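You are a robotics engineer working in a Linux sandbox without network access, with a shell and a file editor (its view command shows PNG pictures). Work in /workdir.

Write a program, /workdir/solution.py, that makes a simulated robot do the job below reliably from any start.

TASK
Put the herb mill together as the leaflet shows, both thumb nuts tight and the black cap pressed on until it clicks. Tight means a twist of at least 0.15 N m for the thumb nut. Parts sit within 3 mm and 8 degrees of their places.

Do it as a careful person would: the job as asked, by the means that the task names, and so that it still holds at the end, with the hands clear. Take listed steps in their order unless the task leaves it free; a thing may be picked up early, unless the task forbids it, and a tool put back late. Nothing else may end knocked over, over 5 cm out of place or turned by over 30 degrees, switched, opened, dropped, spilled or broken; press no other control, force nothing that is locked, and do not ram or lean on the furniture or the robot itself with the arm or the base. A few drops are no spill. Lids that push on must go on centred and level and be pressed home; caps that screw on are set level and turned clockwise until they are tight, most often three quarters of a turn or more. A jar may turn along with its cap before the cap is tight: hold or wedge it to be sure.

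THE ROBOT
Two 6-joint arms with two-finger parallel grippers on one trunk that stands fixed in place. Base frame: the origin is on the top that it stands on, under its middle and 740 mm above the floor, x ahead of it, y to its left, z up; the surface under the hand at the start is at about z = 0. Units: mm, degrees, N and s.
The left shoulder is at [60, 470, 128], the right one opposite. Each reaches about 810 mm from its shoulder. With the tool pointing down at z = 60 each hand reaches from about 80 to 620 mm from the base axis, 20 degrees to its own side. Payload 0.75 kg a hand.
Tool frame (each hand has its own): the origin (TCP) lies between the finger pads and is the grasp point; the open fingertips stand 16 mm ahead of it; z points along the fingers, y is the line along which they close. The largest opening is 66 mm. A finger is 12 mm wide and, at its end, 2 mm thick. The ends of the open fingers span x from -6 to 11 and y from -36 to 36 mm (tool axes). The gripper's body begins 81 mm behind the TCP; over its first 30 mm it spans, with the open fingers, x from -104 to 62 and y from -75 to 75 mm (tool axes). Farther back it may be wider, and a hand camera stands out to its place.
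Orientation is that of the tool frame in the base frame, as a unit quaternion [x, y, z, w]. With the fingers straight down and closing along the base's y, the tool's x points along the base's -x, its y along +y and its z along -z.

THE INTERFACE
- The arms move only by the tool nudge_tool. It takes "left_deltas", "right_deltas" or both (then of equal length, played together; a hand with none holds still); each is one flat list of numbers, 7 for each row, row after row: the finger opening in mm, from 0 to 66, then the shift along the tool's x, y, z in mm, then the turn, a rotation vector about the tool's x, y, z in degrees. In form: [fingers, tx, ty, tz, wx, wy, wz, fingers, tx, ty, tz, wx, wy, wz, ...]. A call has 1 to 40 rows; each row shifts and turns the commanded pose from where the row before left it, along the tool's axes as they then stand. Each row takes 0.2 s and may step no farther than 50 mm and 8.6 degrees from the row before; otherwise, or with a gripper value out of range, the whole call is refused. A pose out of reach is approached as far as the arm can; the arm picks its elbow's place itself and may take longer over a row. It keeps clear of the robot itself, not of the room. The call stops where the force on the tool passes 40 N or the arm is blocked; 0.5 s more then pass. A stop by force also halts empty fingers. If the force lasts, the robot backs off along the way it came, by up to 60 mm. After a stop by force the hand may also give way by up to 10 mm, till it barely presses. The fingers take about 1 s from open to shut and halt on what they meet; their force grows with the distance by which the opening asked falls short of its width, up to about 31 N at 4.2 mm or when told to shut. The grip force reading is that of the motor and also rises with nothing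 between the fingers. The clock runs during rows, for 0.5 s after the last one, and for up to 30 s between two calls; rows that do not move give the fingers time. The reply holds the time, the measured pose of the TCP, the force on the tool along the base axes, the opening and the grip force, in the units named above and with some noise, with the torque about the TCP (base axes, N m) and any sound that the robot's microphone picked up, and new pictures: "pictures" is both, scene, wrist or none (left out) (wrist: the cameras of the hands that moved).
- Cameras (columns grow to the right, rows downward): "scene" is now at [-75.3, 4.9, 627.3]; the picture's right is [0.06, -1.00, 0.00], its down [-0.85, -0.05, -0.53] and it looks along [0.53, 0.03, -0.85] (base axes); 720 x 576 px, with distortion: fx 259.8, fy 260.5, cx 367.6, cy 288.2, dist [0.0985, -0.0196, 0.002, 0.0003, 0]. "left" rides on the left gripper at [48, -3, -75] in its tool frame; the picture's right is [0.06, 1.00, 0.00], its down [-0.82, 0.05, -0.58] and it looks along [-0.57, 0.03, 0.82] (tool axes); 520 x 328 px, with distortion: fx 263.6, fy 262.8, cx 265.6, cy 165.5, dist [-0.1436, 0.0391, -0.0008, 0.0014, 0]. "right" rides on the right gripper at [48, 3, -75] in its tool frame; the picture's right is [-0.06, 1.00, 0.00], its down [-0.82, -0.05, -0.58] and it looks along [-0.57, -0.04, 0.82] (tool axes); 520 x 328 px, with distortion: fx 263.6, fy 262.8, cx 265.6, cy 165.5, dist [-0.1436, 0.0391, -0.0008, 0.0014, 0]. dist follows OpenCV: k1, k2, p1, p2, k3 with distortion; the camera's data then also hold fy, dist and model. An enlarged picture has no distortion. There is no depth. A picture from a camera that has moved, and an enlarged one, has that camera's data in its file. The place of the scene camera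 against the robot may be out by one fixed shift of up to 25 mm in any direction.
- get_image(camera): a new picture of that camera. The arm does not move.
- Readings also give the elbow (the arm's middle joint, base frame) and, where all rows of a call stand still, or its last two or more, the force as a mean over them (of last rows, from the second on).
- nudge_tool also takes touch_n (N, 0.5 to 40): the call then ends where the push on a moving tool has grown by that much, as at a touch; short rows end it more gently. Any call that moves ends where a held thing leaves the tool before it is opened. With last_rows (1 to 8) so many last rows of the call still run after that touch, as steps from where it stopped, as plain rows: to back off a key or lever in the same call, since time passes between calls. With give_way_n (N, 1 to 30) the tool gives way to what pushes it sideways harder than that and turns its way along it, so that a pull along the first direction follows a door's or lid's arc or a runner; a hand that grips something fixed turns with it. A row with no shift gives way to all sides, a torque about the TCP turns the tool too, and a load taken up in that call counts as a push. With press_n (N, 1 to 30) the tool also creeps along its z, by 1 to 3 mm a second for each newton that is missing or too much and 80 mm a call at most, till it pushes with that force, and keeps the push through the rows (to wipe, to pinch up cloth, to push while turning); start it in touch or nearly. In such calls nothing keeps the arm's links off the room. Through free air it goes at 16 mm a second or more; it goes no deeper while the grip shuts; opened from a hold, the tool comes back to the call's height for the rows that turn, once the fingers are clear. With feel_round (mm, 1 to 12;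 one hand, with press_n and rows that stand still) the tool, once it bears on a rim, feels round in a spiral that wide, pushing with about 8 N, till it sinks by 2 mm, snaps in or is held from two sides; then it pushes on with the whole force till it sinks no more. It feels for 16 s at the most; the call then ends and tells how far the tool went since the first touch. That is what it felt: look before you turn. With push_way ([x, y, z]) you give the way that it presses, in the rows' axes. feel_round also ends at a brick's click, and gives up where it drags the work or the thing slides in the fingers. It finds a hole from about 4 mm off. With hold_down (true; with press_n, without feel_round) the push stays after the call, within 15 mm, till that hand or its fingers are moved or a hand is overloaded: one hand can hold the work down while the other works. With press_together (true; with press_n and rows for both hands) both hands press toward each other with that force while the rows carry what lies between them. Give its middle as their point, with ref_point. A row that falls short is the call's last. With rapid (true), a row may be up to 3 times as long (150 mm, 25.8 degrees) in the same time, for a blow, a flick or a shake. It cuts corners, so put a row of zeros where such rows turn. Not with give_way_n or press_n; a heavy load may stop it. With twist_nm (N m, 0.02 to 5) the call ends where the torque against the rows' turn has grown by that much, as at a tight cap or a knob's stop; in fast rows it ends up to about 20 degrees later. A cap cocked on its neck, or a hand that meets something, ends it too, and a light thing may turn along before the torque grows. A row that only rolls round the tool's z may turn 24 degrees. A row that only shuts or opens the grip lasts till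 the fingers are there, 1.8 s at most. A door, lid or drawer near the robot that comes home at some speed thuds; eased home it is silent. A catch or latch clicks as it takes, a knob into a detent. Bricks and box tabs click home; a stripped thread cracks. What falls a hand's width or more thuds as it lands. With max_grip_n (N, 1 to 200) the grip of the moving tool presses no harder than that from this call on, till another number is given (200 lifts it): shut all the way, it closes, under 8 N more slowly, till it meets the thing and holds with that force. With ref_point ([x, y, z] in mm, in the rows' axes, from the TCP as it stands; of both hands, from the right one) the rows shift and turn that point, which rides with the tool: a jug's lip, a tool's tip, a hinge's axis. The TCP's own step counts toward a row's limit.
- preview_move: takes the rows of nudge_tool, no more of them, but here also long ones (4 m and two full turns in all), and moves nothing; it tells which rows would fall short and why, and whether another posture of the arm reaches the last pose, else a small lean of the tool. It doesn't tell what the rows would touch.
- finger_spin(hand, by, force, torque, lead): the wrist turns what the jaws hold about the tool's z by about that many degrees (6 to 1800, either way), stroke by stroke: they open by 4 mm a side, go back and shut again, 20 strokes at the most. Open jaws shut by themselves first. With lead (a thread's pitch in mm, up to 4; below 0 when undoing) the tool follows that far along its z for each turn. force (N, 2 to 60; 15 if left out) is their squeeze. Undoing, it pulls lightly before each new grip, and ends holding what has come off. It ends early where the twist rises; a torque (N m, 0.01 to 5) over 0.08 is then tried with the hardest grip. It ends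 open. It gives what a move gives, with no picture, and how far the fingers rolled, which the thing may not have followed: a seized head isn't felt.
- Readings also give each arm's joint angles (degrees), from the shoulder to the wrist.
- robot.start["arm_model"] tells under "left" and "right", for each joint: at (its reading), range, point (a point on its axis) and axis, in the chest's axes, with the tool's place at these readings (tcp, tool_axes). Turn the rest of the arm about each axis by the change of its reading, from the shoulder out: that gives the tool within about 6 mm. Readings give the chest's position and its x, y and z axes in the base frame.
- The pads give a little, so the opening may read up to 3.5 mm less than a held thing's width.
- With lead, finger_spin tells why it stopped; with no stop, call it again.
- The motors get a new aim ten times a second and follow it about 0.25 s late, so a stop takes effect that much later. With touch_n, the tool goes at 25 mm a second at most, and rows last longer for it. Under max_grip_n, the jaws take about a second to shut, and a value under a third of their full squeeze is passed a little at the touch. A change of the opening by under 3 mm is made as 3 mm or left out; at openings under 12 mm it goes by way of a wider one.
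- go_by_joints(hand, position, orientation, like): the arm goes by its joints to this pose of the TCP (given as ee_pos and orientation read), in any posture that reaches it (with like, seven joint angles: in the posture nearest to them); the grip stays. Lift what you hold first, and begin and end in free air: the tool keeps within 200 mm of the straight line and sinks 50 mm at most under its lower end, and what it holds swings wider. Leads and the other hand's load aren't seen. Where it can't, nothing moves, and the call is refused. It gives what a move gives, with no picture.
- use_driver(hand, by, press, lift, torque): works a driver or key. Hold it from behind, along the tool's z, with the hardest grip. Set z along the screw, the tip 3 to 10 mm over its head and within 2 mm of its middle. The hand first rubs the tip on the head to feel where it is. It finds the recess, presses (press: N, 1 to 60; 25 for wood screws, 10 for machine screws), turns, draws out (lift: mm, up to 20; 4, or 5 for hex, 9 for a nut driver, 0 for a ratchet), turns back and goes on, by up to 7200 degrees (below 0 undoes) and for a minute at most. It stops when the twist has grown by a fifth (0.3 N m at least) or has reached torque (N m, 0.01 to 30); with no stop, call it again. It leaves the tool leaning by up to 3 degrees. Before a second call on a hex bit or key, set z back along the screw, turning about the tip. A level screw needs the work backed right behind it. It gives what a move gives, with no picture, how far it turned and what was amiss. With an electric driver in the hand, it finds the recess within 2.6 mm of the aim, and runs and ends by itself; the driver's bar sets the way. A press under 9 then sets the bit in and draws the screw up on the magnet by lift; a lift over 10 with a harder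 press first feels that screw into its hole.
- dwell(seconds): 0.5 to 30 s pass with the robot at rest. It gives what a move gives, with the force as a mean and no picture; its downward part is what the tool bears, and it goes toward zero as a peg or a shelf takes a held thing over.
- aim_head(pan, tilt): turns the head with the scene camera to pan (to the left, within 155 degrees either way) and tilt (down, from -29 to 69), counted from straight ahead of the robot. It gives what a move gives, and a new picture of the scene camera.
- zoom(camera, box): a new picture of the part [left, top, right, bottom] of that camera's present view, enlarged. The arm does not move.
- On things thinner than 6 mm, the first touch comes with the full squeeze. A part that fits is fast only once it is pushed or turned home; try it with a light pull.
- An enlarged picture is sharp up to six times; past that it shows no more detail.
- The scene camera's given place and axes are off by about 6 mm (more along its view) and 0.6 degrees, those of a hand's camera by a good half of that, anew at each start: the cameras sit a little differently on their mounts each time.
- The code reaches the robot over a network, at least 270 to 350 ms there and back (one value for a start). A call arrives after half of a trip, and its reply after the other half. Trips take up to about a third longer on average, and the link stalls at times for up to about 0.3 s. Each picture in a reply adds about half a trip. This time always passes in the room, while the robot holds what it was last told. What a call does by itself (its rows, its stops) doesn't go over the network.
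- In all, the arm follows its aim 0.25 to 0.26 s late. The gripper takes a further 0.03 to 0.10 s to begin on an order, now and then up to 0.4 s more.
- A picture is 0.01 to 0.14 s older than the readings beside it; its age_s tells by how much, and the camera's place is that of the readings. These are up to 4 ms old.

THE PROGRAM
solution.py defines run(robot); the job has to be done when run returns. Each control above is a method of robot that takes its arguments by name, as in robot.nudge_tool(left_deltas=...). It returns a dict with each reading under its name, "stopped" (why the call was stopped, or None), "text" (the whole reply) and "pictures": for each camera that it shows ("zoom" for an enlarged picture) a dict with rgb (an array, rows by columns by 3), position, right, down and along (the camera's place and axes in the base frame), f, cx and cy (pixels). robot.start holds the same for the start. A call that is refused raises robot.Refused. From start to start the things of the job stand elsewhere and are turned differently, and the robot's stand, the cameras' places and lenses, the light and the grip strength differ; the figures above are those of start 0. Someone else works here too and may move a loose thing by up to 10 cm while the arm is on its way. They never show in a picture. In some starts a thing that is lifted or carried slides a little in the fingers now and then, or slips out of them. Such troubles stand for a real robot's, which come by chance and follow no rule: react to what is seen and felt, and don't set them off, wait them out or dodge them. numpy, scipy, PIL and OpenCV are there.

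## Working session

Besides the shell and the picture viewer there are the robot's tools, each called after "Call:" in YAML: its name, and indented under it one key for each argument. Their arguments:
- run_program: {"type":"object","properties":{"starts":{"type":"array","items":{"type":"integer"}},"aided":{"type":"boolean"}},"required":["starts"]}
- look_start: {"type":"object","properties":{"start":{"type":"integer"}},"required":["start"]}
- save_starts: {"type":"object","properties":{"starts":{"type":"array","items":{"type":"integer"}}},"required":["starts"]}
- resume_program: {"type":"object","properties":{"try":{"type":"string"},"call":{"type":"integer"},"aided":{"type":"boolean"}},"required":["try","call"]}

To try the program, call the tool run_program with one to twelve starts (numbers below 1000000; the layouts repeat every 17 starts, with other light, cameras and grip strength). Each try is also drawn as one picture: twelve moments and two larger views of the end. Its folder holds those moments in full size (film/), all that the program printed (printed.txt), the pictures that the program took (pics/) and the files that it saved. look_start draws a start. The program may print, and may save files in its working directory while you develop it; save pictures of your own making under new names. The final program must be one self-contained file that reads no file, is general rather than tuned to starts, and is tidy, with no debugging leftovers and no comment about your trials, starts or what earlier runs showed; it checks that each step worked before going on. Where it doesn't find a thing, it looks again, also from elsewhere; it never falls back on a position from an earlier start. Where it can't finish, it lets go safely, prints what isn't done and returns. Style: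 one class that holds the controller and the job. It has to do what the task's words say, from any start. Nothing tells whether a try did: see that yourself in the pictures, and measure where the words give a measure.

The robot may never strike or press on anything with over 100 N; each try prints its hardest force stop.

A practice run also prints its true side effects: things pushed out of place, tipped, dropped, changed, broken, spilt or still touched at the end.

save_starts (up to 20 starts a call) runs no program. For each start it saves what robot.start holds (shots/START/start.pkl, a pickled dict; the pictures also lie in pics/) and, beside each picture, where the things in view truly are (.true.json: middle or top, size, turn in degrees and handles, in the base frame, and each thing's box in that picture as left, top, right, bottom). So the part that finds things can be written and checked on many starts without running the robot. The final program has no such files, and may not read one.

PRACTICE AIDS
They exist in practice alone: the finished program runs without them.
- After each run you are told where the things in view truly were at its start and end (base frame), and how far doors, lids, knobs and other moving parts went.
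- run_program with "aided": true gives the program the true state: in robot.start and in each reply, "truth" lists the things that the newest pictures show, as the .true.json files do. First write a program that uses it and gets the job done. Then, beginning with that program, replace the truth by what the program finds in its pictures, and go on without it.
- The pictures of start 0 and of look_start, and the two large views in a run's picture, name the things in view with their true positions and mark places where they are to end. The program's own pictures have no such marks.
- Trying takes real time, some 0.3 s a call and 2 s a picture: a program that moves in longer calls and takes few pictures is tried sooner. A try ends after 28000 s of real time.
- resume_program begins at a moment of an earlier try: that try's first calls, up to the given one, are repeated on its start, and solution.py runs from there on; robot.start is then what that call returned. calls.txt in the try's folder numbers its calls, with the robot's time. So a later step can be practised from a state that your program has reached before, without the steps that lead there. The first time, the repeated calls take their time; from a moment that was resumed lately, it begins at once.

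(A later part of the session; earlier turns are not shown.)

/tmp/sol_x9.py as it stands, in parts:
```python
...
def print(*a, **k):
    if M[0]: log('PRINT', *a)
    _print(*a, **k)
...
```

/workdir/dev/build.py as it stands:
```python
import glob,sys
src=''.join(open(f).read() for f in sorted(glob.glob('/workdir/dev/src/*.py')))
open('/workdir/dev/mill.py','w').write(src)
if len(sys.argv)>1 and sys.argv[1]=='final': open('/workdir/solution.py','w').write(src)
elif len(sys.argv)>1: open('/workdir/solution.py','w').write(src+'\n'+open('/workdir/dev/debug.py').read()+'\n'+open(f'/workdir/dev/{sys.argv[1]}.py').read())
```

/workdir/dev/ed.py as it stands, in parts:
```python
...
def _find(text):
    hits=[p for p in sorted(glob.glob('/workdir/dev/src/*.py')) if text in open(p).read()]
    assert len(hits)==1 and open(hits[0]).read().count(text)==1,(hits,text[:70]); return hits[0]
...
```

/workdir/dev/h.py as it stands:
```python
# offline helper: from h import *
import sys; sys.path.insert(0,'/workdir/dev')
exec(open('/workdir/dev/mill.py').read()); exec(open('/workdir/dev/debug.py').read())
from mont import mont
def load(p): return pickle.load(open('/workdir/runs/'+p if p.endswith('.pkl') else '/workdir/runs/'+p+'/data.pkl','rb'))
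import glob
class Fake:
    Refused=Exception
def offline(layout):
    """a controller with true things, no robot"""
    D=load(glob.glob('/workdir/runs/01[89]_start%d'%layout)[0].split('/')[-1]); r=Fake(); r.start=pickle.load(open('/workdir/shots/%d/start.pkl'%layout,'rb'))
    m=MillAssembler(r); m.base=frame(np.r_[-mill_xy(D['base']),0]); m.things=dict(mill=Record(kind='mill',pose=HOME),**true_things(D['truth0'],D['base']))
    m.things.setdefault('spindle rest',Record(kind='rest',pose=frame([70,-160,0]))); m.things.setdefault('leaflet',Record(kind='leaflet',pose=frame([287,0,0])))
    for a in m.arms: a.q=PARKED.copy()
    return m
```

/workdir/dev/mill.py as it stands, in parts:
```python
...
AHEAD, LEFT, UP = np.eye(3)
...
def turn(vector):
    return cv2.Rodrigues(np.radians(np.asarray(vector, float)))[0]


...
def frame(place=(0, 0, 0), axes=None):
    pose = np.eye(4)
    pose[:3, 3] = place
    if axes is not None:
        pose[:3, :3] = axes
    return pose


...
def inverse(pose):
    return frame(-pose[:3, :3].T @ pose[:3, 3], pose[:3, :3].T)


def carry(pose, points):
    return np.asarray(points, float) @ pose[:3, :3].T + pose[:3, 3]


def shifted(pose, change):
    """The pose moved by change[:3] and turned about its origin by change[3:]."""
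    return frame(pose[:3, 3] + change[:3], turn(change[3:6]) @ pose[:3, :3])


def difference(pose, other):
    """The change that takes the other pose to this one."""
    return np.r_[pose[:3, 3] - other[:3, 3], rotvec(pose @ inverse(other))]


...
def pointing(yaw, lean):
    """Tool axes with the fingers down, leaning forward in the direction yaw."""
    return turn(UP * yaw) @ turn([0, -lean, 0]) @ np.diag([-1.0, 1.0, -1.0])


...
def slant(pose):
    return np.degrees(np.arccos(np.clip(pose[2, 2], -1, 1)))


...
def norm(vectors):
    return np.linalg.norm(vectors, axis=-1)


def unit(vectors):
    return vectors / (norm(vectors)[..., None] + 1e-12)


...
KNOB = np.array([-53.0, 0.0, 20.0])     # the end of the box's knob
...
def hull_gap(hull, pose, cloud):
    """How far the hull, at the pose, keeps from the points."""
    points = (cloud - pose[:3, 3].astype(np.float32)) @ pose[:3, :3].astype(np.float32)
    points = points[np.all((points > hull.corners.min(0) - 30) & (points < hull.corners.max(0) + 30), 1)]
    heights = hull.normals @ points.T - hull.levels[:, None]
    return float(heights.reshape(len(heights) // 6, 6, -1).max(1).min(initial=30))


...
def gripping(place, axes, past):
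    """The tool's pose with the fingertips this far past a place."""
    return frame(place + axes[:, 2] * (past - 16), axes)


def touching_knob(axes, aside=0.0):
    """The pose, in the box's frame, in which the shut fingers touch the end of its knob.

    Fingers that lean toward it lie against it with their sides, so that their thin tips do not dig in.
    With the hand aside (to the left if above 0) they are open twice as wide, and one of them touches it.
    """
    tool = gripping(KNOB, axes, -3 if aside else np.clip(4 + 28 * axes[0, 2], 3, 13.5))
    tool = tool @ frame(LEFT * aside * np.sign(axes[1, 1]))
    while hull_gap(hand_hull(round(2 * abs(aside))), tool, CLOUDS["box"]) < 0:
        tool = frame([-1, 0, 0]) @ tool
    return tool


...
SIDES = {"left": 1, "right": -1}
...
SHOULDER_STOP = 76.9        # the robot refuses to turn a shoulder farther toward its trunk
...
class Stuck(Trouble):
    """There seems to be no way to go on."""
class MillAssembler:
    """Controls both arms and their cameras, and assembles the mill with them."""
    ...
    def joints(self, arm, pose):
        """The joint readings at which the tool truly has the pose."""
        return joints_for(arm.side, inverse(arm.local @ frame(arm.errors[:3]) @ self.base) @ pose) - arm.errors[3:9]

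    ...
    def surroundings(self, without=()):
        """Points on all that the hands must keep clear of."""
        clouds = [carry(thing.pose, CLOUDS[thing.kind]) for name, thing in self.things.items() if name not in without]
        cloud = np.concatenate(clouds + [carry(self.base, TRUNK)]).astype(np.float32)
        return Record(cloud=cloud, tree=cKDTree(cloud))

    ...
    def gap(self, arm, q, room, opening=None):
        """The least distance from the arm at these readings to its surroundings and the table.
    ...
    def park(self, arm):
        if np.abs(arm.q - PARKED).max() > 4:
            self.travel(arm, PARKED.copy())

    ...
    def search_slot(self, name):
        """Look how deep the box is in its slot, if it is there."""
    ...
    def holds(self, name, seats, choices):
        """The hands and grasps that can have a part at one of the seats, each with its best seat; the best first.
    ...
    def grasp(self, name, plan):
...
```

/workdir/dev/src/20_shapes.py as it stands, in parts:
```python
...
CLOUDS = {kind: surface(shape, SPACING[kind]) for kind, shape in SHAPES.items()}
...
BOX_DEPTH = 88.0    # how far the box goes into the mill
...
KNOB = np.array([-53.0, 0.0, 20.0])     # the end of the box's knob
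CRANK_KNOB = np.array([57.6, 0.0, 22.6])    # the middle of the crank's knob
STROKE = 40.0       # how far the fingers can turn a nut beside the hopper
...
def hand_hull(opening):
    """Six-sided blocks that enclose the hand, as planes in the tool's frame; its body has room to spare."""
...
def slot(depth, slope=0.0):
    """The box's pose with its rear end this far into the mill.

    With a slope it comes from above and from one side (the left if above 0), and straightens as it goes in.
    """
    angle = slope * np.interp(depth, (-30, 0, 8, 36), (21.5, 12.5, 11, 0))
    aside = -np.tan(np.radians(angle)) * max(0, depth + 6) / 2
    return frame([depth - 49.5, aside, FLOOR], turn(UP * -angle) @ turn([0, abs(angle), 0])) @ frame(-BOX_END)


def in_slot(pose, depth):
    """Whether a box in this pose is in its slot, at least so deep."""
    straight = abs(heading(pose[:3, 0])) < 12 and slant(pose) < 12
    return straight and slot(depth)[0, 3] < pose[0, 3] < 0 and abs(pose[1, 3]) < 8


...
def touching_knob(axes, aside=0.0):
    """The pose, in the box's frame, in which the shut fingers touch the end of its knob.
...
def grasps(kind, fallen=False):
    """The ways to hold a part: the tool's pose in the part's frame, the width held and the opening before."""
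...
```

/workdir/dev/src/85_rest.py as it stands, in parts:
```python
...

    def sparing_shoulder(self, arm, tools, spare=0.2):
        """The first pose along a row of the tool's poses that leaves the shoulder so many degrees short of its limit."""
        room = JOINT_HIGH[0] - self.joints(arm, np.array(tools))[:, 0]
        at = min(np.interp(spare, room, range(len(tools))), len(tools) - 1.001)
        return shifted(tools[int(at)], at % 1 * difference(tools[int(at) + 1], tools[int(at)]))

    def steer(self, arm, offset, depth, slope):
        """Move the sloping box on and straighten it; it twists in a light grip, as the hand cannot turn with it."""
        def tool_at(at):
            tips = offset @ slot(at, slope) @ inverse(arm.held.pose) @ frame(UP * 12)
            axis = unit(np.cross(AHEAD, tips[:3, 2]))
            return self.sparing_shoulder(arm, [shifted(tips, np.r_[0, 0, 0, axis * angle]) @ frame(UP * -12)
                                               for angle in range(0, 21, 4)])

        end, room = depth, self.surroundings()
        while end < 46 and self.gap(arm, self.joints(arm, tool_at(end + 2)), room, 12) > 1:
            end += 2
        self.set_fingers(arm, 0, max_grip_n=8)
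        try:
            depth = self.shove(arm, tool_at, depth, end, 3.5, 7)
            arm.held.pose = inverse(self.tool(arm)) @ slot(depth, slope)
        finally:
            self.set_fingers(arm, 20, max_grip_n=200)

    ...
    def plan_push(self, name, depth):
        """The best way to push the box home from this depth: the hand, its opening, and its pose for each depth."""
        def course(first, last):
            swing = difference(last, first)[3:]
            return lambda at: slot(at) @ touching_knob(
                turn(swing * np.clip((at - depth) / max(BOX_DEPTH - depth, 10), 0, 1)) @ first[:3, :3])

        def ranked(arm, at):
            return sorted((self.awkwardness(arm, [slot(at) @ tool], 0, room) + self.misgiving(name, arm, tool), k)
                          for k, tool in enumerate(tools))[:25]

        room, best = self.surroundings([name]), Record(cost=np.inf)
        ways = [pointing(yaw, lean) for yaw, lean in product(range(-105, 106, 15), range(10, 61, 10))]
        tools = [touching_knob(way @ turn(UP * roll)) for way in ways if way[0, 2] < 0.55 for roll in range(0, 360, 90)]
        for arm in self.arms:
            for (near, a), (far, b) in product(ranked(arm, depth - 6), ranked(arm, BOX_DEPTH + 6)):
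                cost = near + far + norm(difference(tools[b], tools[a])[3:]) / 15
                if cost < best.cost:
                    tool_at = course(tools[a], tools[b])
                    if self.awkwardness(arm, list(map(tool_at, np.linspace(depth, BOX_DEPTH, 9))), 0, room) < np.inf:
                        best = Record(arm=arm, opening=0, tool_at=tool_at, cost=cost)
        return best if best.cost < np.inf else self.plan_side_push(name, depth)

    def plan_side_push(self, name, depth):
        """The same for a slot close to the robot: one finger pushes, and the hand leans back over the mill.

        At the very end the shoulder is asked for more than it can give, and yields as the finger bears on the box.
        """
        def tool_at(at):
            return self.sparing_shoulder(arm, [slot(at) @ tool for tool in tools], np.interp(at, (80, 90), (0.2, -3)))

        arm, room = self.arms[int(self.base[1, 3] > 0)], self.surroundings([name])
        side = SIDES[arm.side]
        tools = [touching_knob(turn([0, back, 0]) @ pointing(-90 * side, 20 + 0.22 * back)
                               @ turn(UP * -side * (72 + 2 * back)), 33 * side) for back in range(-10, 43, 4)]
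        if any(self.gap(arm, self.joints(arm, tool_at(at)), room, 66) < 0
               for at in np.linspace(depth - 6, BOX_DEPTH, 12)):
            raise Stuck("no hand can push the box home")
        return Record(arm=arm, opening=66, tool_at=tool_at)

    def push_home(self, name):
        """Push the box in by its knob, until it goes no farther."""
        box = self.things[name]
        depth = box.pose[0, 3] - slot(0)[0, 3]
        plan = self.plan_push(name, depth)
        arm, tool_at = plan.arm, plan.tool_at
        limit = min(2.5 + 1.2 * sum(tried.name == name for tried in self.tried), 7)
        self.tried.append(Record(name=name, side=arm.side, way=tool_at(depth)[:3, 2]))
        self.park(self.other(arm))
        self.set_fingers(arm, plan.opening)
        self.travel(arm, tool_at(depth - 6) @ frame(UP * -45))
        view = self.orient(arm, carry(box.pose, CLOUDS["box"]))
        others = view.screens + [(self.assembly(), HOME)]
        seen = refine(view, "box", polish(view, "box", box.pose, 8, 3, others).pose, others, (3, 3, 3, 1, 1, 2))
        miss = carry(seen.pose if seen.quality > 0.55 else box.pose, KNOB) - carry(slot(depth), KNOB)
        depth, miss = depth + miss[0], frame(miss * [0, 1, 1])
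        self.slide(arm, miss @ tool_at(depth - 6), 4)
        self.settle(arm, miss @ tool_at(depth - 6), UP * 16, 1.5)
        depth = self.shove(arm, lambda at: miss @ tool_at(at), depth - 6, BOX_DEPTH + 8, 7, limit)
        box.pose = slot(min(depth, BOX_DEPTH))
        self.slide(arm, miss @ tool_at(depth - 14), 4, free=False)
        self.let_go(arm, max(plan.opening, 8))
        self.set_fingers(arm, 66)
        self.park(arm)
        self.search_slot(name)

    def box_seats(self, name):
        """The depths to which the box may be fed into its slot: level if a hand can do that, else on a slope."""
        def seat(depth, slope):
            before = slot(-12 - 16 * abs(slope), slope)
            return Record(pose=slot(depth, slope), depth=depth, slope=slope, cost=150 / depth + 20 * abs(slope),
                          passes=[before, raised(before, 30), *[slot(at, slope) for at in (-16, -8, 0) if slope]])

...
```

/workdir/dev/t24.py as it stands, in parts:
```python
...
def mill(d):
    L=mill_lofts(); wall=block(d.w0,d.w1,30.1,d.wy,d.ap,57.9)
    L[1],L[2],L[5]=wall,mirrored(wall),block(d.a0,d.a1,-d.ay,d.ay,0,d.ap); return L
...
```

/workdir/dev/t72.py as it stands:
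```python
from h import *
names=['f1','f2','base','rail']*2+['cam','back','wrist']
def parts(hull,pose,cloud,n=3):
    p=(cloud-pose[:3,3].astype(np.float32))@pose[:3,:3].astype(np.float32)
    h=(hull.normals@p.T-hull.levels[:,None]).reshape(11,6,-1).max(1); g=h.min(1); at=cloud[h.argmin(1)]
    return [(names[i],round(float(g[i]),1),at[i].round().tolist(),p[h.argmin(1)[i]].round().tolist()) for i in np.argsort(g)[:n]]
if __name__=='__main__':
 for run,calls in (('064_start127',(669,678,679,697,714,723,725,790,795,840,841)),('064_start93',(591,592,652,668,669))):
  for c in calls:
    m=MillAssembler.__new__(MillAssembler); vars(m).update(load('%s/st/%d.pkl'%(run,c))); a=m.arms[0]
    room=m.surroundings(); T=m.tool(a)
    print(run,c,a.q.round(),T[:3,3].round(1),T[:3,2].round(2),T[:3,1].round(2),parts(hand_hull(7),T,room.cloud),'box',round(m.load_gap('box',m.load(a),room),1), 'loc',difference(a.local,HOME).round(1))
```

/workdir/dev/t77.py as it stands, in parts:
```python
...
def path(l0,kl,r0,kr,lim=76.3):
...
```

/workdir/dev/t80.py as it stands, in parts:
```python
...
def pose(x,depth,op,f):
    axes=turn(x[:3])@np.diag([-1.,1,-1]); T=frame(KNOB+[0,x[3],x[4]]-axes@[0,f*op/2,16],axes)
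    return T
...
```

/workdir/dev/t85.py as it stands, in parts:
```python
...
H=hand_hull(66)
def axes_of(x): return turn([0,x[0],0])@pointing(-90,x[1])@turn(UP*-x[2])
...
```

```bash
cd /workdir/dev; cat ed.py; cat > /tmp/e4.py <<'E'
import sys; sys.path.insert(0,'/workdir/dev')
import re
def sub(f,a,b):
    p='/workdir/dev/src/'+f; s=open(p).read(); assert s.count(a)==1,(s.count(a),a); open(p,'w').write(s.replace(a,b))
def between(f,a,b,new):
    p='/workdir/dev/src/'+f; s=open(p).read(); i=s.index(a); j=s.index(b,i); open(p,'w').write(s[:i]+new+s[j:])
sub('20_shapes.py','np.interp(depth, (-30, 0, 8, 36), (21.5, 12.5, 11, 0))','np.interp(depth, (-30, 0, 8, 22, 48), (21.5, 12.5, 11, 6.5, 0))')
sub('20_shapes.py','CRANK_KNOB = ','''# Two strokes that take an open hand past the mill's plate and lid to a slot close to the robot: the depth of the
# box at which each ends, and the hand's backward lean, sideways lean and roll at its far and its near extreme.
SIDE_STROKES = ((65, (11, 30, 108), (47, 30, 110)), (BOX_DEPTH + 8, (-4, 26, 64), (16, 20, 96)))
CRANK_KNOB = ''')
between('85_rest.py','    def sparing_shoulder','    def steer','''    def sparing_shoulder(self, arm, tools):
        """The first pose along a row of the tool's poses that keeps the shoulder just short of its stop."""
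        room = SHOULDER_STOP - self.joints(arm, np.array(tools))[:, 0]
        at = min(np.interp(0.6, room, range(len(tools))), len(tools) - 1.001)
        return shifted(tools[int(at)], at % 1 * difference(tools[int(at) + 1], tools[int(at)]))

''')
between('85_rest.py','    def plan_side_push','    def push_home','''    def plan_side_push(self, name, depth):
        """The same for a slot close to the robot: one finger pushes, and the hand leans back over the mill."""
        def tool_at(at):
            return self.sparing_shoulder(arm, [slot(at) @ tool for tool in tools])

        arm, room = self.arms[int(self.base[1, 3] > 0)], self.surroundings([name])
        side, (end, far, near) = SIDES[arm.side], next(stroke for stroke in SIDE_STROKES if stroke[0] > depth + 4)
        tools = [touching_knob(turn([0, back, 0]) @ pointing(-90 * side, lean) @ turn(UP * -side * roll), 33 * side)
                 for back, lean, roll in np.linspace(far, near, 10)]
        if any(self.gap(arm, self.joints(arm, tool_at(at)), room, 66) < -1
               for at in np.linspace(depth - 6, min(end, BOX_DEPTH - 2), 12)):
            raise Stuck("no hand can push the box home")
        return Record(arm=arm, opening=66, end=end, tool_at=tool_at)

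''')
sub('85_rest.py','Record(arm=arm, opening=0, tool_at=tool_at, cost=cost)','Record(arm=arm, opening=0, end=BOX_DEPTH + 8, tool_at=tool_at, cost=cost)')
sub('85_rest.py','"""The best way to push the box home from this depth: the hand, its opening, and its pose for each depth."""','"""The best way to push the box on from this depth: the hand, its opening, and its pose for each depth."""')
sub('85_rest.py','depth - 6, BOX_DEPTH + 8, 7, limit)','depth - 6, plan.end, 7, limit)')
sub('85_rest.py','''        self.park(arm)
        self.search_slot(name)
''','''        self.park(arm)
        self.search_slot(name)
        if plan.end < BOX_DEPTH and name in self.things and in_slot(self.things[name].pose, plan.end - 4):
            self.push_home(name)
''')
E
python3 /tmp/e4.py; python3 build.py; cat > t87.py <<'E'
import os; os.environ['OMP_NUM_THREADS']='1'; os.environ['OPENBLAS_NUM_THREADS']='1'
from h import *
from t72 import parts
import time,sys
m=MillAssembler.__new__(MillAssembler); vars(m).update(load(sys.argv[1]+'/st/cap.pkl')); room=m.surroundings(['box']); a=m.arms[0]; print(a.errors[:9], m.base[:3,3])
S=m.box_seats('box'); E=m.holds('box',S,grasps('box'))
for e in E[:1]:
    s='[y%.0f lean %.0f s%.2f d%d c%.0f]'%(carry(e.grasp.pose,UP*12)[1],180-slant(e.grasp.pose),e.seat.slope,e.seat.depth,e.cost)
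    for d in range(2,50,6):
        tips=slot(d,e.seat.slope)@e.grasp.pose@frame(UP*12); axis=unit(np.cross(AHEAD,tips[:3,2]))
        T=m.sparing_shoulder(a,[shifted(tips,np.r_[0,0,0,axis*g])@frame(UP*-12) for g in range(0,21,4)])
        q=m.joints(a,T); s+='\n  %d: g%.1f twist %.1f %s'%(d,m.gap(a,q,room,12),norm(difference(T,tips)[3:]),q.round(1))
    print(s)
box=CLOUDS['box']
g=m.gap; m.gap=lambda *a:9; P=[m.plan_side_push('box',d) for d in (30,70)]; m.gap=g
for p,ds in zip(P,((14,20,28,36,44,52,60,65),(55,58,62,66,70,78,82,85,88,92,96))):
  for d in ds:
    T=p.tool_at(d); q=m.joints(a,T); print(d,q.round(1),'gap %.1f'%m.gap(a,q,room,66),[x[:2] for x in parts(hand_hull(66),T,room.cloud,2)],'box',parts(hand_hull(66),inverse(slot(d))@T,box,1)[0][1:3],'back45',round(m.gap(a,m.joints(a,T@frame(UP*-45)),room,66),1),m.joints(a,T@frame(UP*-45))[0].round(1))
E
(python3 t87.py 064_start127 > /tmp/a.txt &); python3 t87.py 064_start93; sleep 2; cat /tmp/a.txt
```

```text
import glob
def _find(text):
    hits=[p for p in sorted(glob.glob('/workdir/dev/src/*.py')) if text in open(p).read()]
    assert len(hits)==1 and open(hits[0]).read().count(text)==1,(hits,text[:70]); return hits[0]
def sub(old,new):
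    p=_find(old); s=open(p).read(); open(p,'w').write(s.replace(old,new))
def between(a,b,new):
    p=_find(a); s=open(p).read(); i=s.index(a); j=s.index(b,i) if b else len(s); open(p,'w').write(s[:i]+new+s[j:])
[ 7.23  1.42 -1.38 -1.45 -0.19  0.16  4.    2.28  0.28] [-199.21  -76.87    0.  ]
[y0 lean 42 s0.95 d8 c52]
  2: g4.2 twist 0.0 [ 75.8  -1.7 137.9  70.4  24.7  93. ]
  8: g3.2 twist 0.0 [ 75.9  -1.5 138.   71.1  23.1  92.4]
  14: g3.2 twist 1.0 [ 76.3  -1.2 138.1  73.   21.1  90.9]
  20: g1.9 twist 2.4 [ 76.3  -0.6 138.1  74.9  19.9  89. ]
  26: g0.5 twist 3.4 [ 76.3  -0.1 138.   76.5  18.6  87.5]
  32: g-1.0 twist 4.1 [ 76.3   0.4 138.   78.   17.2  86. ]
  38: g-2.8 twist 4.9 [ 76.3   0.8 137.9  79.6  16.   84.5]
  44: g-4.4 twist 5.6 [ 76.3   1.3 137.8  81.2  14.6  82.9]
14 [ 80.   10.1 139.2  87.   43.7  33.9] gap -0.8 [('wrist', 20.8), ('f2', 22.9)] box (0.2, [-36.0, 29.0, 38.0]) back45 19.5 72.5
20 [ 78.7  10.3 139.   85.8  44.4  34.1] gap -0.8 [('wrist', 17.7), ('f2', 22.1)] box (0.2, [-36.0, 29.0, 38.0]) back45 17.5 71.3
28 [ 77.1  10.5 138.6  84.2  45.3  34.3] gap -0.8 [('wrist', 13.6), ('rail', 17.7)] box (0.2, [-36.0, 29.0, 38.0]) back45 13.3 69.6
36 [ 76.3   4.2 137.3  65.8  30.1  41.4] gap 5.5 [('back', 5.5), ('f1', 9.4)] box (0.2, [-36.0, 12.0, 38.0]) back45 12.7 71.1
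44 [ 76.3   3.5 137.1  62.1  27.7  43.1] gap 5.9 [('back', 7.5), ('f1', 8.4)] box (0.2, [-52.0, 6.0, 24.0]) back45 14.6 71.6
52 [ 76.3   3.  137.   58.7  25.6  44.6] gap 4.4 [('f1', 6.8), ('rail', 6.9)] box (0.2, [-52.0, 6.0, 24.0]) back45 18.0 72.0
60 [ 76.3   2.6 136.8  55.1  23.5  46.3] gap 2.9 [('rail', 4.1), ('f1', 4.4)] box (0.2, [-52.0, 3.0, 24.0]) back45 15.0 72.4
65 [ 76.3   2.3 136.8  52.8  22.2  47.5] gap 2.0 [('f1', 2.6), ('rail', 2.7)] box (0.1, [-52.0, 3.0, 24.0]) back45 13.8 72.7
55 [ 77.3   4.3 129.4  31.5  32.9  57. ] gap -2.1 [('back', -2.1), ('wrist', 11.1)] box (0.1, [-52.0, 0.0, 27.0]) back45 10.6 74.2
58 [ 76.7   4.4 129.2  31.6  33.2  56.5] gap -1.3 [('back', -1.3), ('rail', 8.7)] box (0.1, [-52.0, 0.0, 27.0]) back45 8.5 73.7
62 [ 76.3   4.3 129.3  30.8  32.7  55.2] gap 0.8 [('back', 0.8), ('rail', 7.2)] box (0.4, [-52.0, 0.0, 27.0]) back45 7.6 73.4
66 [ 76.3   4.  129.7  29.1  31.   52.9] gap 4.1 [('back', 4.1), ('wrist', 7.3)] box (0.7, [-52.0, 2.0, 27.0]) back45 8.9 73.6
70 [ 76.3   3.6 130.2  27.   29.1  50.3] gap 4.1 [('back', 6.3), ('f1', 6.7)] box (0.3, [-52.0, 2.0, 27.0]) back45 10.5 73.8
78 [ 76.3   3.1 131.1  22.7  25.6  46. ] gap 1.5 [('back', 1.5), ('f2', 4.2)] box (0.5, [-52.0, 2.0, 27.0]) back45 7.7 74.3
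82 [ 76.3   2.9 131.5  19.9  23.7  43.9] gap 2.3 [('back', 2.6), ('f1', 2.7)] box (0.4, [-52.0, 0.0, 27.0]) back45 6.4 74.6
85 [ 76.3   2.8 131.7  18.   22.6  42.9] gap 1.7 [('f1', 1.7), ('f2', 2.1)] box (0.7, [-52.0, 0.0, 27.0]) back45 5.7 74.8
88 [ 76.3   2.6 132.   15.9  21.3  41.8] gap 0.4 [('f1', 0.4), ('f2', 1.5)] box (0.6, [-52.0, 0.0, 27.0]) back45 4.9 75.0
92 [ 76.3   2.5 132.4  12.5  19.6  40.5] gap -0.1 [('f1', -0.1), ('f2', 1.1)] box (0.4, [-52.0, 0.0, 27.0]) back45 3.3 75.3
96 [ 76.3   2.4 132.7   9.2  18.   39.7] gap -1.9 [('f1', -1.9), ('f2', -0.8)] box (0.6, [-52.0, 0.0, 27.0]) back45 2.5 75.5
[ 7.79  0.58 -1.48 -1.13 -0.04 -0.1   4.04  2.5   0.39] [-197.13  -75.73    0.  ]
[y0 lean 42 s0.95 d8 c52]
  2: g4.2 twist 0.0 [ 75.9  -1.8 138.1  70.3  24.4  93. ]
  8: g3.2 twist 0.0 [ 76.   -1.6 138.2  71.   22.8  92.5]
  14: g3.0 twist 1.1 [ 76.3  -1.2 138.3  72.9  20.9  90.9]
  20: g1.9 twist 2.5 [ 76.3  -0.6 138.3  74.8  19.7  89. ]
  26: g0.4 twist 3.5 [ 76.3  -0.2 138.2  76.4  18.4  87.5]
  32: g-1.2 twist 4.3 [ 76.3   0.3 138.1  77.9  17.1  86.1]
  38: g-3.0 twist 5.0 [ 76.3   0.7 138.   79.4  15.8  84.6]
  44: g-4.5 twist 5.7 [ 76.3   1.2 137.9  81.1  14.5  83. ]
14 [ 80.1  10.  139.4  87.   43.4  33.9] gap -0.8 [('wrist', 20.8), ('f2', 22.3)] box (0.2, [-36.0, 29.0, 38.0]) back45 19.5 72.6
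20 [ 78.8  10.2 139.1  85.8  44.1  34.1] gap -0.8 [('wrist', 17.7), ('f2', 21.7)] box (0.2, [-36.0, 29.0, 38.0]) back45 17.5 71.3
28 [ 77.1  10.4 138.8  84.3  45.   34.3] gap -0.8 [('wrist', 13.6), ('rail', 17.7)] box (0.2, [-36.0, 29.0, 38.0]) back45 13.3 69.7
36 [ 76.3   4.1 137.4  65.9  30.   41.4] gap 5.3 [('back', 5.3), ('f1', 9.2)] box (0.1, [-36.0, 12.0, 38.0]) back45 12.6 71.1
44 [ 76.3   3.4 137.3  62.2  27.5  43. ] gap 6.0 [('back', 7.2), ('f1', 8.2)] box (0.3, [-52.0, 6.0, 24.0]) back45 14.2 71.6
52 [ 76.3   2.9 137.1  58.8  25.4  44.6] gap 4.4 [('f1', 6.6), ('rail', 6.7)] box (0.2, [-52.0, 6.0, 24.0]) back45 18.0 72.0
60 [ 76.3   2.5 137.   55.2  23.4  46.3] gap 3.0 [('rail', 4.1), ('f1', 4.3)] box (0.2, [-52.0, 3.0, 24.0]) back45 15.0 72.4
65 [ 76.3   2.3 136.9  52.9  22.1  47.5] gap 2.1 [('rail', 2.4), ('f1', 2.5)] box (0.1, [-52.0, 3.0, 24.0]) back45 13.8 72.7
55 [ 77.3   4.1 129.6  31.4  32.6  57.1] gap -2.1 [('back', -2.1), ('wrist', 11.1)] box (0.1, [-52.0, 0.0, 27.0]) back45 10.6 74.3
58 [ 76.8   4.3 129.4  31.5  32.9  56.6] gap -1.3 [('back', -1.3), ('rail', 8.7)] box (0.1, [-52.0, 0.0, 27.0]) back45 8.5 73.7
62 [ 76.3   4.2 129.4  30.9  32.6  55.4] gap 0.6 [('back', 0.6), ('rail', 6.8)] box (0.3, [-52.0, 0.0, 27.0]) back45 7.3 73.3
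66 [ 76.3   3.9 129.8  29.2  31.   53.1] gap 3.8 [('back', 3.8), ('base', 7.5)] box (0.7, [-52.0, 2.0, 27.0]) back45 8.5 73.6
70 [ 76.3   3.6 130.4  27.   29.   50.5] gap 4.2 [('back', 6.4), ('f1', 6.6)] box (0.4, [-52.0, 2.0, 27.0]) back45 10.1 73.8
78 [ 76.3   3.1 131.2  22.7  25.6  46.2] gap 1.8 [('back', 1.8), ('f1', 4.2)] box (0.5, [-52.0, 2.0, 27.0]) back45 7.8 74.3
82 [ 76.3   2.8 131.6  20.   23.6  44.1] gap 2.3 [('back', 2.4), ('f1', 2.6)] box (0.4, [-52.0, 0.0, 27.0]) back45 6.5 74.6
85 [ 76.3   2.7 131.9  18.1  22.5  43. ] gap 1.6 [('f1', 1.6), ('f2', 2.5)] box (0.6, [-52.0, 0.0, 27.0]) back45 5.7 74.8
88 [ 76.3   2.6 132.1  16.   21.3  41.9] gap 0.3 [('f1', 0.3), ('f2', 1.5)] box (0.7, [-52.0, 0.0, 27.0]) back45 4.9 75.0
92 [ 76.3   2.4 132.5  12.6  19.5  40.6] gap -0.3 [('f1', -0.3), ('f2', 1.1)] box (0.4, [-52.0, 0.0, 27.0]) back45 3.5 75.3
96 [ 76.3   2.3 132.8   9.4  18.   39.9] gap -2.0 [('f1', -2.0), ('f2', -0.8)] box (0.6, [-52.0, 0.0, 27.0]) back45 2.5 75.5
```

```bash
cd /workdir/dev; cat > t88.py <<'E'
from t85 import *
def tk(x,past,place):
    axes=axes_of(x); T=gripping(place,axes,past)@frame(LEFT*33*np.sign(axes[1,1]))
    while hull_gap(H,T,CLOUDS['box'])<0: T=frame([-0.5,0,0])@T
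    return T
for place,past in ((KNOB,-3),(KNOB+[17,0,0],-3),(KNOB+[17,0,0],-12)):
 for lean,roll in ((30,109),(34,112),(38,116)):
  print('place',place,'past',past,'lean',lean,roll)
  for back in (23,28,33,38,43):
    T=tk([back,lean,roll],past,place); s=''
    for d in (16,24,32):
        W=slot(d)@T; q=m.joints(a,W); s+=' | d%d q1 %.1f q4 %.0f gap %.1f'%(d,q[0],q[3],min(hull_gap(H,W,dense),carry(W,H.corners)[:,2].min()))
    print('   back',back,'tip',carry(T,[0,-33,16]).round(),parts(H,T,box,1)[0][2],s)
E
python3 t88.py
```

```text
place [-53.   0.  20.] past -3 lean 30 109
   back 23 tip [-61.   2.  22.] [-52.0, 4.0, 26.0]  | d16 q1 82.3 q4 65 gap 6.1 | d24 q1 80.5 q4 64 gap 6.1 | d32 q1 78.8 q4 63 gap 6.1
   back 28 tip [-64.   2.  22.] [-52.0, 5.0, 26.0]  | d16 q1 79.9 q4 69 gap 5.0 | d24 q1 78.2 q4 68 gap 4.5 | d32 q1 76.5 q4 67 gap 5.0
   back 33 tip [-70.   2.  22.] [-36.0, 14.0, 38.0]  | d16 q1 78.4 q4 74 gap 4.7 | d24 q1 76.7 q4 72 gap 2.2 | d32 q1 75.1 q4 71 gap 2.4
   back 38 tip [-78.   2.  22.] [-36.0, 17.0, 38.0]  | d16 q1 77.5 q4 78 gap 9.4 | d24 q1 75.8 q4 76 gap 5.0 | d32 q1 74.2 q4 75 gap 1.4
   back 43 tip [-91.   2.  22.] [-36.0, 22.0, 38.0]  | d16 q1 77.6 q4 82 gap 5.3 | d24 q1 76.0 q4 80 gap 5.3 | d32 q1 74.3 q4 79 gap 5.3
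place [-53.   0.  20.] past -3 lean 34 112
   back 23 tip [-62.   2.  22.] [-52.0, 5.0, 25.0]  | d16 q1 83.1 q4 79 gap 4.3 | d24 q1 81.3 q4 78 gap 4.3 | d32 q1 79.5 q4 77 gap 4.3
   back 28 tip [-65.   2.  22.] [-36.0, 16.0, 38.0]  | d16 q1 81.0 q4 82 gap 7.2 | d24 q1 79.2 q4 81 gap 7.2 | d32 q1 77.5 q4 79 gap 7.2
   back 33 tip [-72.   2.  22.] [-36.0, 19.0, 38.0]  | d16 q1 79.7 q4 85 gap 10.3 | d24 q1 77.9 q4 83 gap 10.3 | d32 q1 76.2 q4 82 gap 8.0
   back 38 tip [-82.   2.  22.] [-36.0, 23.0, 38.0]  | d16 q1 79.2 q4 88 gap 7.5 | d24 q1 77.4 q4 87 gap 7.5 | d32 q1 75.7 q4 85 gap 7.5
   back 43 tip [-95.   2.  22.] [-36.0, 29.0, 38.0]  | d16 q1 79.6 q4 92 gap -0.2 | d24 q1 77.9 q4 90 gap -0.2 | d32 q1 76.1 q4 88 gap -0.2
place [-53.   0.  20.] past -3 lean 38 116
   back 23 tip [-63.   2.  22.] [-36.0, 17.0, 38.0]  | d16 q1 84.4 q4 97 gap 3.5 | d24 q1 82.5 q4 95 gap 3.5 | d32 q1 80.6 q4 93 gap 3.5
   back 28 tip [-68.   2.  22.] [-36.0, 22.0, 38.0]  | d16 q1 82.8 q4 97 gap 6.9 | d24 q1 81.0 q4 95 gap 6.9 | d32 q1 79.1 q4 93 gap 6.9
   back 33 tip [-76.   2.  22.] [-36.0, 25.0, 38.0]  | d16 q1 81.7 q4 98 gap 7.7 | d24 q1 79.9 q4 96 gap 7.7 | d32 q1 78.0 q4 94 gap 7.7
   back 38 tip [-84.   2.  22.] [-36.0, 29.0, 38.0]  | d16 q1 80.9 q4 100 gap 1.1 | d24 q1 79.0 q4 98 gap 1.1 | d32 q1 77.2 q4 96 gap 1.1
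   back 43 tip [-85.   2.  22.] [-36.0, 29.0, 38.0]  | d16 q1 78.6 q4 99 gap -5.3 | d24 q1 76.8 q4 97 gap -5.3 | d32 q1 75.0 q4 95 gap -5.3
place [-36.   0.  20.] past -3 lean 30 109
   back 23 tip [-61.   2.  22.] [-52.0, 4.0, 26.0]  | d16 q1 82.3 q4 65 gap 6.1 | d24 q1 80.5 q4 64 gap 6.1 | d32 q1 78.8 q4 63 gap 6.1
   back 28 tip [-64.   2.  22.] [-52.0, 5.0, 26.0]  | d16 q1 79.9 q4 69 gap 5.0 | d24 q1 78.2 q4 68 gap 4.5 | d32 q1 76.5 q4 67 gap 5.0
   back 33 tip [-70.   2.  22.] [-36.0, 14.0, 38.0]  | d16 q1 78.4 q4 74 gap 4.7 | d24 q1 76.7 q4 72 gap 2.2 | d32 q1 75.1 q4 71 gap 2.4
   back 38 tip [-78.   2.  22.] [-36.0, 17.0, 38.0]  | d16 q1 77.5 q4 78 gap 9.4 | d24 q1 75.8 q4 76 gap 5.0 | d32 q1 74.2 q4 75 gap 1.4
   back 43 tip [-91.   2.  22.] [-36.0, 22.0, 38.0]  | d16 q1 77.6 q4 82 gap 5.3 | d24 q1 76.0 q4 80 gap 5.3 | d32 q1 74.3 q4 79 gap 5.3
place [-36.   0.  20.] past -3 lean 34 112
   back 23 tip [-62.   2.  22.] [-52.0, 5.0, 25.0]  | d16 q1 83.1 q4 79 gap 4.3 | d24 q1 81.3 q4 78 gap 4.3 | d32 q1 79.5 q4 77 gap 4.3
   back 28 tip [-65.   2.  22.] [-36.0, 16.0, 38.0]  | d16 q1 81.0 q4 82 gap 7.2 | d24 q1 79.2 q4 81 gap 7.2 | d32 q1 77.5 q4 79 gap 7.2
   back 33 tip [-72.   2.  22.] [-36.0, 19.0, 38.0]  | d16 q1 79.7 q4 85 gap 10.3 | d24 q1 77.9 q4 83 gap 10.3 | d32 q1 76.2 q4 82 gap 8.0
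   back 38 tip [-82.   2.  22.] [-36.0, 23.0, 38.0]  | d16 q1 79.2 q4 88 gap 7.5 | d24 q1 77.4 q4 87 gap 7.5 | d32 q1 75.7 q4 85 gap 7.5
   back 43 tip [-95.   2.  22.] [-36.0, 29.0, 38.0]  | d16 q1 79.6 q4 92 gap -0.2 | d24 q1 77.9 q4 90 gap -0.2 | d32 q1 76.1 q4 88 gap -0.2
place [-36.   0.  20.] past -3 lean 38 116
   back 23 tip [-63.   2.  22.] [-36.0, 17.0, 38.0]  | d16 q1 84.4 q4 97 gap 3.5 | d24 q1 82.5 q4 95 gap 3.5 | d32 q1 80.6 q4 93 gap 3.5
   back 28 tip [-68.   2.  22.] [-36.0, 22.0, 38.0]  | d16 q1 82.8 q4 97 gap 6.9 | d24 q1 81.0 q4 95 gap 6.9 | d32 q1 79.1 q4 93 gap 6.9
   back 33 tip [-76.   2.  22.] [-36.0, 25.0, 38.0]  | d16 q1 81.7 q4 98 gap 7.7 | d24 q1 79.9 q4 96 gap 7.7 | d32 q1 78.0 q4 94 gap 7.7
   back 38 tip [-84.   2.  22.] [-36.0, 29.0, 38.0]  | d16 q1 80.9 q4 100 gap 1.1 | d24 q1 79.0 q4 98 gap 1.1 | d32 q1 77.2 q4 96 gap 1.1
   back 43 tip [-85.   2.  22.] [-36.0, 29.0, 38.0]  | d16 q1 78.6 q4 99 gap -5.3 | d24 q1 76.8 q4 97 gap -5.3 | d32 q1 75.0 q4 95 gap -5.3
place [-36.   0.  20.] past -12 lean 30 109
   back 23 tip [-51.   6.  30.] [-36.0, 11.0, 38.0]  | d16 q1 80.0 q4 61 gap 13.1 | d24 q1 78.3 q4 61 gap 12.9 | d32 q1 76.6 q4 60 gap 12.7
   back 28 tip [-55.   6.  29.] [-36.0, 13.0, 38.0]  | d16 q1 77.7 q4 66 gap 9.7 | d24 q1 76.0 q4 65 gap 9.9 | d32 q1 74.3 q4 64 gap 9.5
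   back 33 tip [-59.   6.  29.] [-36.0, 14.0, 38.0]  | d16 q1 75.8 q4 70 gap 7.1 | d24 q1 74.1 q4 69 gap 7.0 | d32 q1 72.5 q4 68 gap 5.5
   back 38 tip [-65.   6.  28.] [-36.0, 16.0, 38.0]  | d16 q1 74.3 q4 74 gap 5.7 | d24 q1 72.7 q4 73 gap 4.5 | d32 q1 71.1 q4 71 gap 4.8
   back 43 tip [-74.   6.  28.] [-36.0, 19.0, 38.0]  | d16 q1 73.9 q4 78 gap 9.8 | d24 q1 72.3 q4 76 gap 5.7 | d32 q1 70.7 q4 75 gap 2.4
place [-36.   0.  20.] past -12 lean 34 112
   back 23 tip [-53.   7.  29.] [-36.0, 14.0, 38.0]  | d16 q1 80.9 q4 75 gap 11.2 | d24 q1 79.1 q4 74 gap 11.2 | d32 q1 77.3 q4 73 gap 11.2
   back 28 tip [-56.   7.  29.] [-36.0, 16.0, 38.0]  | d16 q1 78.7 q4 78 gap 13.6 | d24 q1 76.9 q4 77 gap 12.8 | d32 q1 75.1 q4 75 gap 8.7
   back 33 tip [-61.   7.  28.] [-36.0, 17.0, 38.0]  | d16 q1 76.9 q4 81 gap 12.8 | d24 q1 75.1 q4 79 gap 9.0 | d32 q1 73.4 q4 78 gap 5.2
   back 38 tip [-67.   7.  28.] [-36.0, 20.0, 38.0]  | d16 q1 75.7 q4 84 gap 12.4 | d24 q1 74.0 q4 82 gap 11.1 | d32 q1 72.2 q4 81 gap 7.2
   back 43 tip [-79.   7.  27.] [-36.0, 26.0, 38.0]  | d16 q1 75.7 q4 87 gap 5.3 | d24 q1 73.9 q4 85 gap 5.3 | d32 q1 72.2 q4 84 gap 5.3
place [-36.   0.  20.] past -12 lean 38 116
   back 23 tip [-54.   7.  29.] [-36.0, 17.0, 38.0]  | d16 q1 82.3 q4 92 gap 10.0 | d24 q1 80.3 q4 90 gap 10.0 | d32 q1 78.4 q4 88 gap 10.0
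   back 28 tip [-58.   7.  28.] [-36.0, 20.0, 38.0]  | d16 q1 80.2 q4 92 gap 13.1 | d24 q1 78.3 q4 90 gap 10.6 | d32 q1 76.4 q4 88 gap 6.9
   back 33 tip [-63.   7.  28.] [-36.0, 23.0, 38.0]  | d16 q1 78.6 q4 93 gap 13.7 | d24 q1 76.7 q4 91 gap 11.1 | d32 q1 74.8 q4 89 gap 7.6
   back 38 tip [-71.   7.  27.] [-36.0, 28.0, 38.0]  | d16 q1 77.7 q4 95 gap 6.7 | d24 q1 75.8 q4 93 gap 6.7 | d32 q1 74.0 q4 91 gap 6.7
   back 43 tip [-77.   7.  27.] [-36.0, 29.0, 38.0]  | d16 q1 76.4 q4 96 gap -0.1 | d24 q1 74.6 q4 94 gap -0.1 | d32 q1 72.8 q4 92 gap -0.1
```

```bash
cd /workdir/dev; python3 - <<'E'
from ed import *
sub('''    tool = gripping(KNOB, axes, -3 if aside else np.clip(4 + 28 * axes[0, 2], 3, 13.5))
''','''    past = 4 + 28 * axes[0, 2]
    tool = gripping(KNOB, axes, min(past + 2, -3) if aside else np.clip(past, 3, 13.5))
''')
E
python3 build.py; cat > t89.py <<'E'
from t85 import *
import sys
k=int(sys.argv[1]); ends=[(11,38),(-4,15)][k]; ds=[np.linspace(14,66,14),np.linspace(59,88,12)][k]; x=np.array([[30,108,30,110.],[26,64,21,88.]][k])
def gaps(x):
    tools=[touching_knob(axes_of(p),33) for p in np.linspace((ends[0],*x[:2]),(ends[1],*x[2:]),10)]; out=[]
    for d in ds:
        W=m.sparing_shoulder(a,[slot(d)@t for t in tools]); out.append(min(hull_gap(H,W,dense),carry(W,H.corners)[:,2].min()+1)-3*max(0,m.joints(a,W)[0]-76.35))
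    return np.array(out)
r=minimize(lambda x:np.exp(-gaps(x)/1.5).sum(),x,method='Nelder-Mead',options=dict(maxfev=160,initial_simplex=np.r_[[x],x+np.diag([2,5,2,-5])]))
print(ends,r.x.round(1),gaps(r.x.round()).round(1),ds.round())
E
(python3 t89.py 0 > /tmp/a.txt &); time python3 t89.py 1; sleep 10; cat /tmp/a.txt
```

```text
(-4, 15) [29.  68.7 19.4 90. ] [0.3 2.4 4.2 3.8 3.5 3.1 2.6 1.5 2.  2.  1.1 0.6] [59. 62. 64. 67. 70. 72. 75. 77. 80. 83. 85. 88.]
(11, 38) [ 30.6 106.3  28.8 117.7] [14.1 13.2  9.3  7.7  8.   8.1  7.9  7.4  6.8  6.2  5.7  4.3  3.1  1.9] [14. 18. 22. 26. 30. 34. 38. 42. 46. 50. 54. 58. 62. 66.]
real	0m32.841s
user	0m31.912s
sys	0m0.179s
```

```bash
cd /workdir/dev; python3 - <<'E'
from ed import *
sub('((65, (11, 30, 108), (47, 30, 110)), (BOX_DEPTH + 8, (-4, 26, 64), (16, 20, 96)))','((67, (11, 30.6, 106), (38, 29, 118)), (BOX_DEPTH + 8, (-4, 29, 69), (15, 19.4, 90)))')
E
python3 build.py; python3 t87.py 064_start93 | cut -c1-200; python3 build.py x16
```

```text
[ 7.23  1.42 -1.38 -1.45 -0.19  0.16  4.    2.28  0.28] [-199.21  -76.87    0.  ]
[y0 lean 42 s0.95 d8 c52]
  2: g4.2 twist 0.0 [ 75.8  -1.7 137.9  70.4  24.7  93. ]
  8: g3.2 twist 0.0 [ 75.9  -1.5 138.   71.1  23.1  92.4]
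  14: g3.2 twist 1.0 [ 76.3  -1.2 138.1  73.   21.1  90.9]
  20: g1.9 twist 2.4 [ 76.3  -0.6 138.1  74.9  19.9  89. ]
  26: g0.5 twist 3.4 [ 76.3  -0.1 138.   76.5  18.6  87.5]
  32: g-1.0 twist 4.1 [ 76.3   0.4 138.   78.   17.2  86. ]
  38: g-2.8 twist 4.9 [ 76.3   0.8 137.9  79.6  16.   84.5]
  44: g-4.4 twist 5.6 [ 76.3   1.3 137.8  81.2  14.6  82.9]
14 [ 76.8   5.6 137.3  72.9  39.   50.1] gap 15.1 [('rail', 15.1), ('wrist', 15.2)] box (0.1, [-36.0, 20.0, 38.0]) back45 18.8 70.3
20 [ 76.3   5.2 137.1  70.8  37.5  49.5] gap 11.2 [('back', 11.2), ('f1', 14.6)] box (0.1, [-36.0, 17.0, 38.0]) back45 21.4 70.0
28 [ 76.3   4.3 137.   67.4  33.9  48.4] gap 7.9 [('back', 7.9), ('f1', 9.9)] box (0.2, [-36.0, 14.0, 38.0]) back45 18.1 70.6
36 [ 76.3   3.7 136.9  64.2  30.7  47.4] gap 8.0 [('f1', 8.0), ('back', 8.8)] box (0.2, [-36.0, 12.0, 38.0]) back45 14.1 71.1
44 [ 76.3   3.3 136.9  61.7  28.2  46.6] gap 7.5 [('f1', 7.5), ('base', 8.1)] box (0.4, [-52.0, 6.0, 24.0]) back45 13.6 71.5
52 [ 76.3   3.  136.9  59.2  26.   46.2] gap 5.6 [('f1', 6.0), ('rail', 7.0)] box (0.6, [-52.0, 3.0, 24.0]) back45 16.6 71.9
60 [ 76.3   2.6 137.   56.2  23.5  45.9] gap 3.0 [('f1', 4.4), ('rail', 4.7)] box (0.5, [-52.0, 3.0, 24.0]) back45 15.9 72.4
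65 [ 76.3   2.3 137.1  54.1  21.9  45.9] gap 1.5 [('f1', 2.9), ('rail', 3.1)] box (0.3, [-52.0, 2.0, 27.0]) back45 14.2 72.7
55 [ 77.3   4.4 128.9  29.3  33.   52.6] gap -0.2 [('back', -0.2), ('wrist', 9.4)] box (0.6, [-52.0, 2.0, 27.0]) back45 14.0 74.4
58 [ 76.7   4.5 128.8  29.4  33.3  52.1] gap 0.5 [('back', 0.5), ('wrist', 7.2)] box (0.6, [-52.0, 2.0, 27.0]) back45 11.8 73.9
62 [ 76.3   4.4 129.   28.9  32.6  50.9] gap 2.6 [('back', 2.6), ('wrist', 6.3)] box (0.4, [-52.0, 2.0, 27.0]) back45 10.5 73.5
66 [ 76.3   4.  129.7  27.7  30.5  49. ] gap 4.2 [('back', 4.2), ('base', 7.3)] box (0.3, [-52.0, 2.0, 27.0]) back45 11.9 73.7
70 [ 76.3   3.6 130.4  26.5  28.6  47.4] gap 3.4 [('back', 3.8), ('f1', 7.3)] box (0.5, [-52.0, 2.0, 27.0]) back45 12.4 73.9
78 [ 76.3   2.8 131.9  23.4  23.8  43.7] gap 1.4 [('back', 2.0), ('f2', 3.6)] box (0.1, [-52.0, 0.0, 27.0]) back45 8.0 74.4
82 [ 76.3   2.6 132.6  22.   21.8  42.2] gap 0.9 [('f1', 2.5), ('f2', 3.0)] box (0.5, [-52.0, 0.0, 27.0]) back45 8.0 74.6
85 [ 76.3   2.4 133.1  20.8  20.3  41.2] gap 0.3 [('f1', 1.5), ('f2', 2.6)] box (0.7, [-52.0, 0.0, 27.0]) back45 7.7 74.7
88 [ 76.3   2.3 133.6  19.4  18.5  40.2] gap -0.2 [('f1', 0.6), ('f2', 2.0)] box (0.8, [-52.0, 0.0, 27.0]) back45 7.4 74.9
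92 [ 76.3   2.  134.4  17.1  16.   38.9] gap -1.5 [('f1', -1.5), ('f2', 1.0)] box (0.5, [-52.0, 0.0, 27.0]) back45 6.4 75.2
96 [ 76.3   1.9 135.1  14.5  13.6  38.2] gap -3.0 [('f1', -3.0), ('f2', -0.5)] box (0.6, [-52.0, 0.0, 27.0]) back45 6.1 75.4
```

Call:
resume_program:
  try: "064_start93"
  call: 559
  aided: true

```text
start 93: the program ran to its end; ended at 1603 s after 127 calls; force stops 0; side effects: none; picture: runs/070_start93/film.png
truly, at the start (base frame, mm): mill box middle [151.0, -98.0, 19.0], turned 86.0 degrees; burr spindle middle [98.0, -176.0, 58.0], turned -109.0 degrees; burr ring middle [339.0, -245.0, 10.0], turned 162.0 degrees; mill hopper middle [270.0, 404.0, 24.0], turned 25.0 degrees; hopper lid middle [90.0, 247.0, 8.0], turned 2.0 degrees; setting collar middle [55.0, 129.0, 5.0], turned -100.0 degrees; crank handle middle [257.0, -186.0, 17.0], turned 56.0 degrees; thumb nut middle [267.0, -281.0, 7.0], turned -22.0 degrees; thumb nut middle [2.0, -137.0, 7.0], turned 74.0 degrees; spindle cap middle [257.0, -385.0, 8.0], turned -115.0 degrees; leaflet middle [428.0, 77.0, 133.0], turned -93.0 degrees; spindle rest middle [270.0, -80.0, 11.0], turned -90.0 degrees
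truly, at the end (base frame, mm): mill box middle [186.0, 79.0, 27.0], turned -90.0 degrees; mill hopper middle [200.0, 81.0, 100.0], turned 90.0 degrees; hopper lid middle [200.0, 81.0, 132.0], turned 61.0 degrees; setting collar middle [200.0, 81.0, 144.0], turned -85.0 degrees; crank handle middle [199.0, 50.0, 165.0], turned -91.0 degrees; thumb nut middle [200.0, 140.0, 89.0], turned -162.0 degrees; thumb nut middle [200.0, 20.0, 89.0], turned 89.0 degrees; spindle cap middle [200.0, 81.0, 169.0], turned 171.0 degrees
Attempt 1 to fit box failed: the box is not home.
FITTED
```

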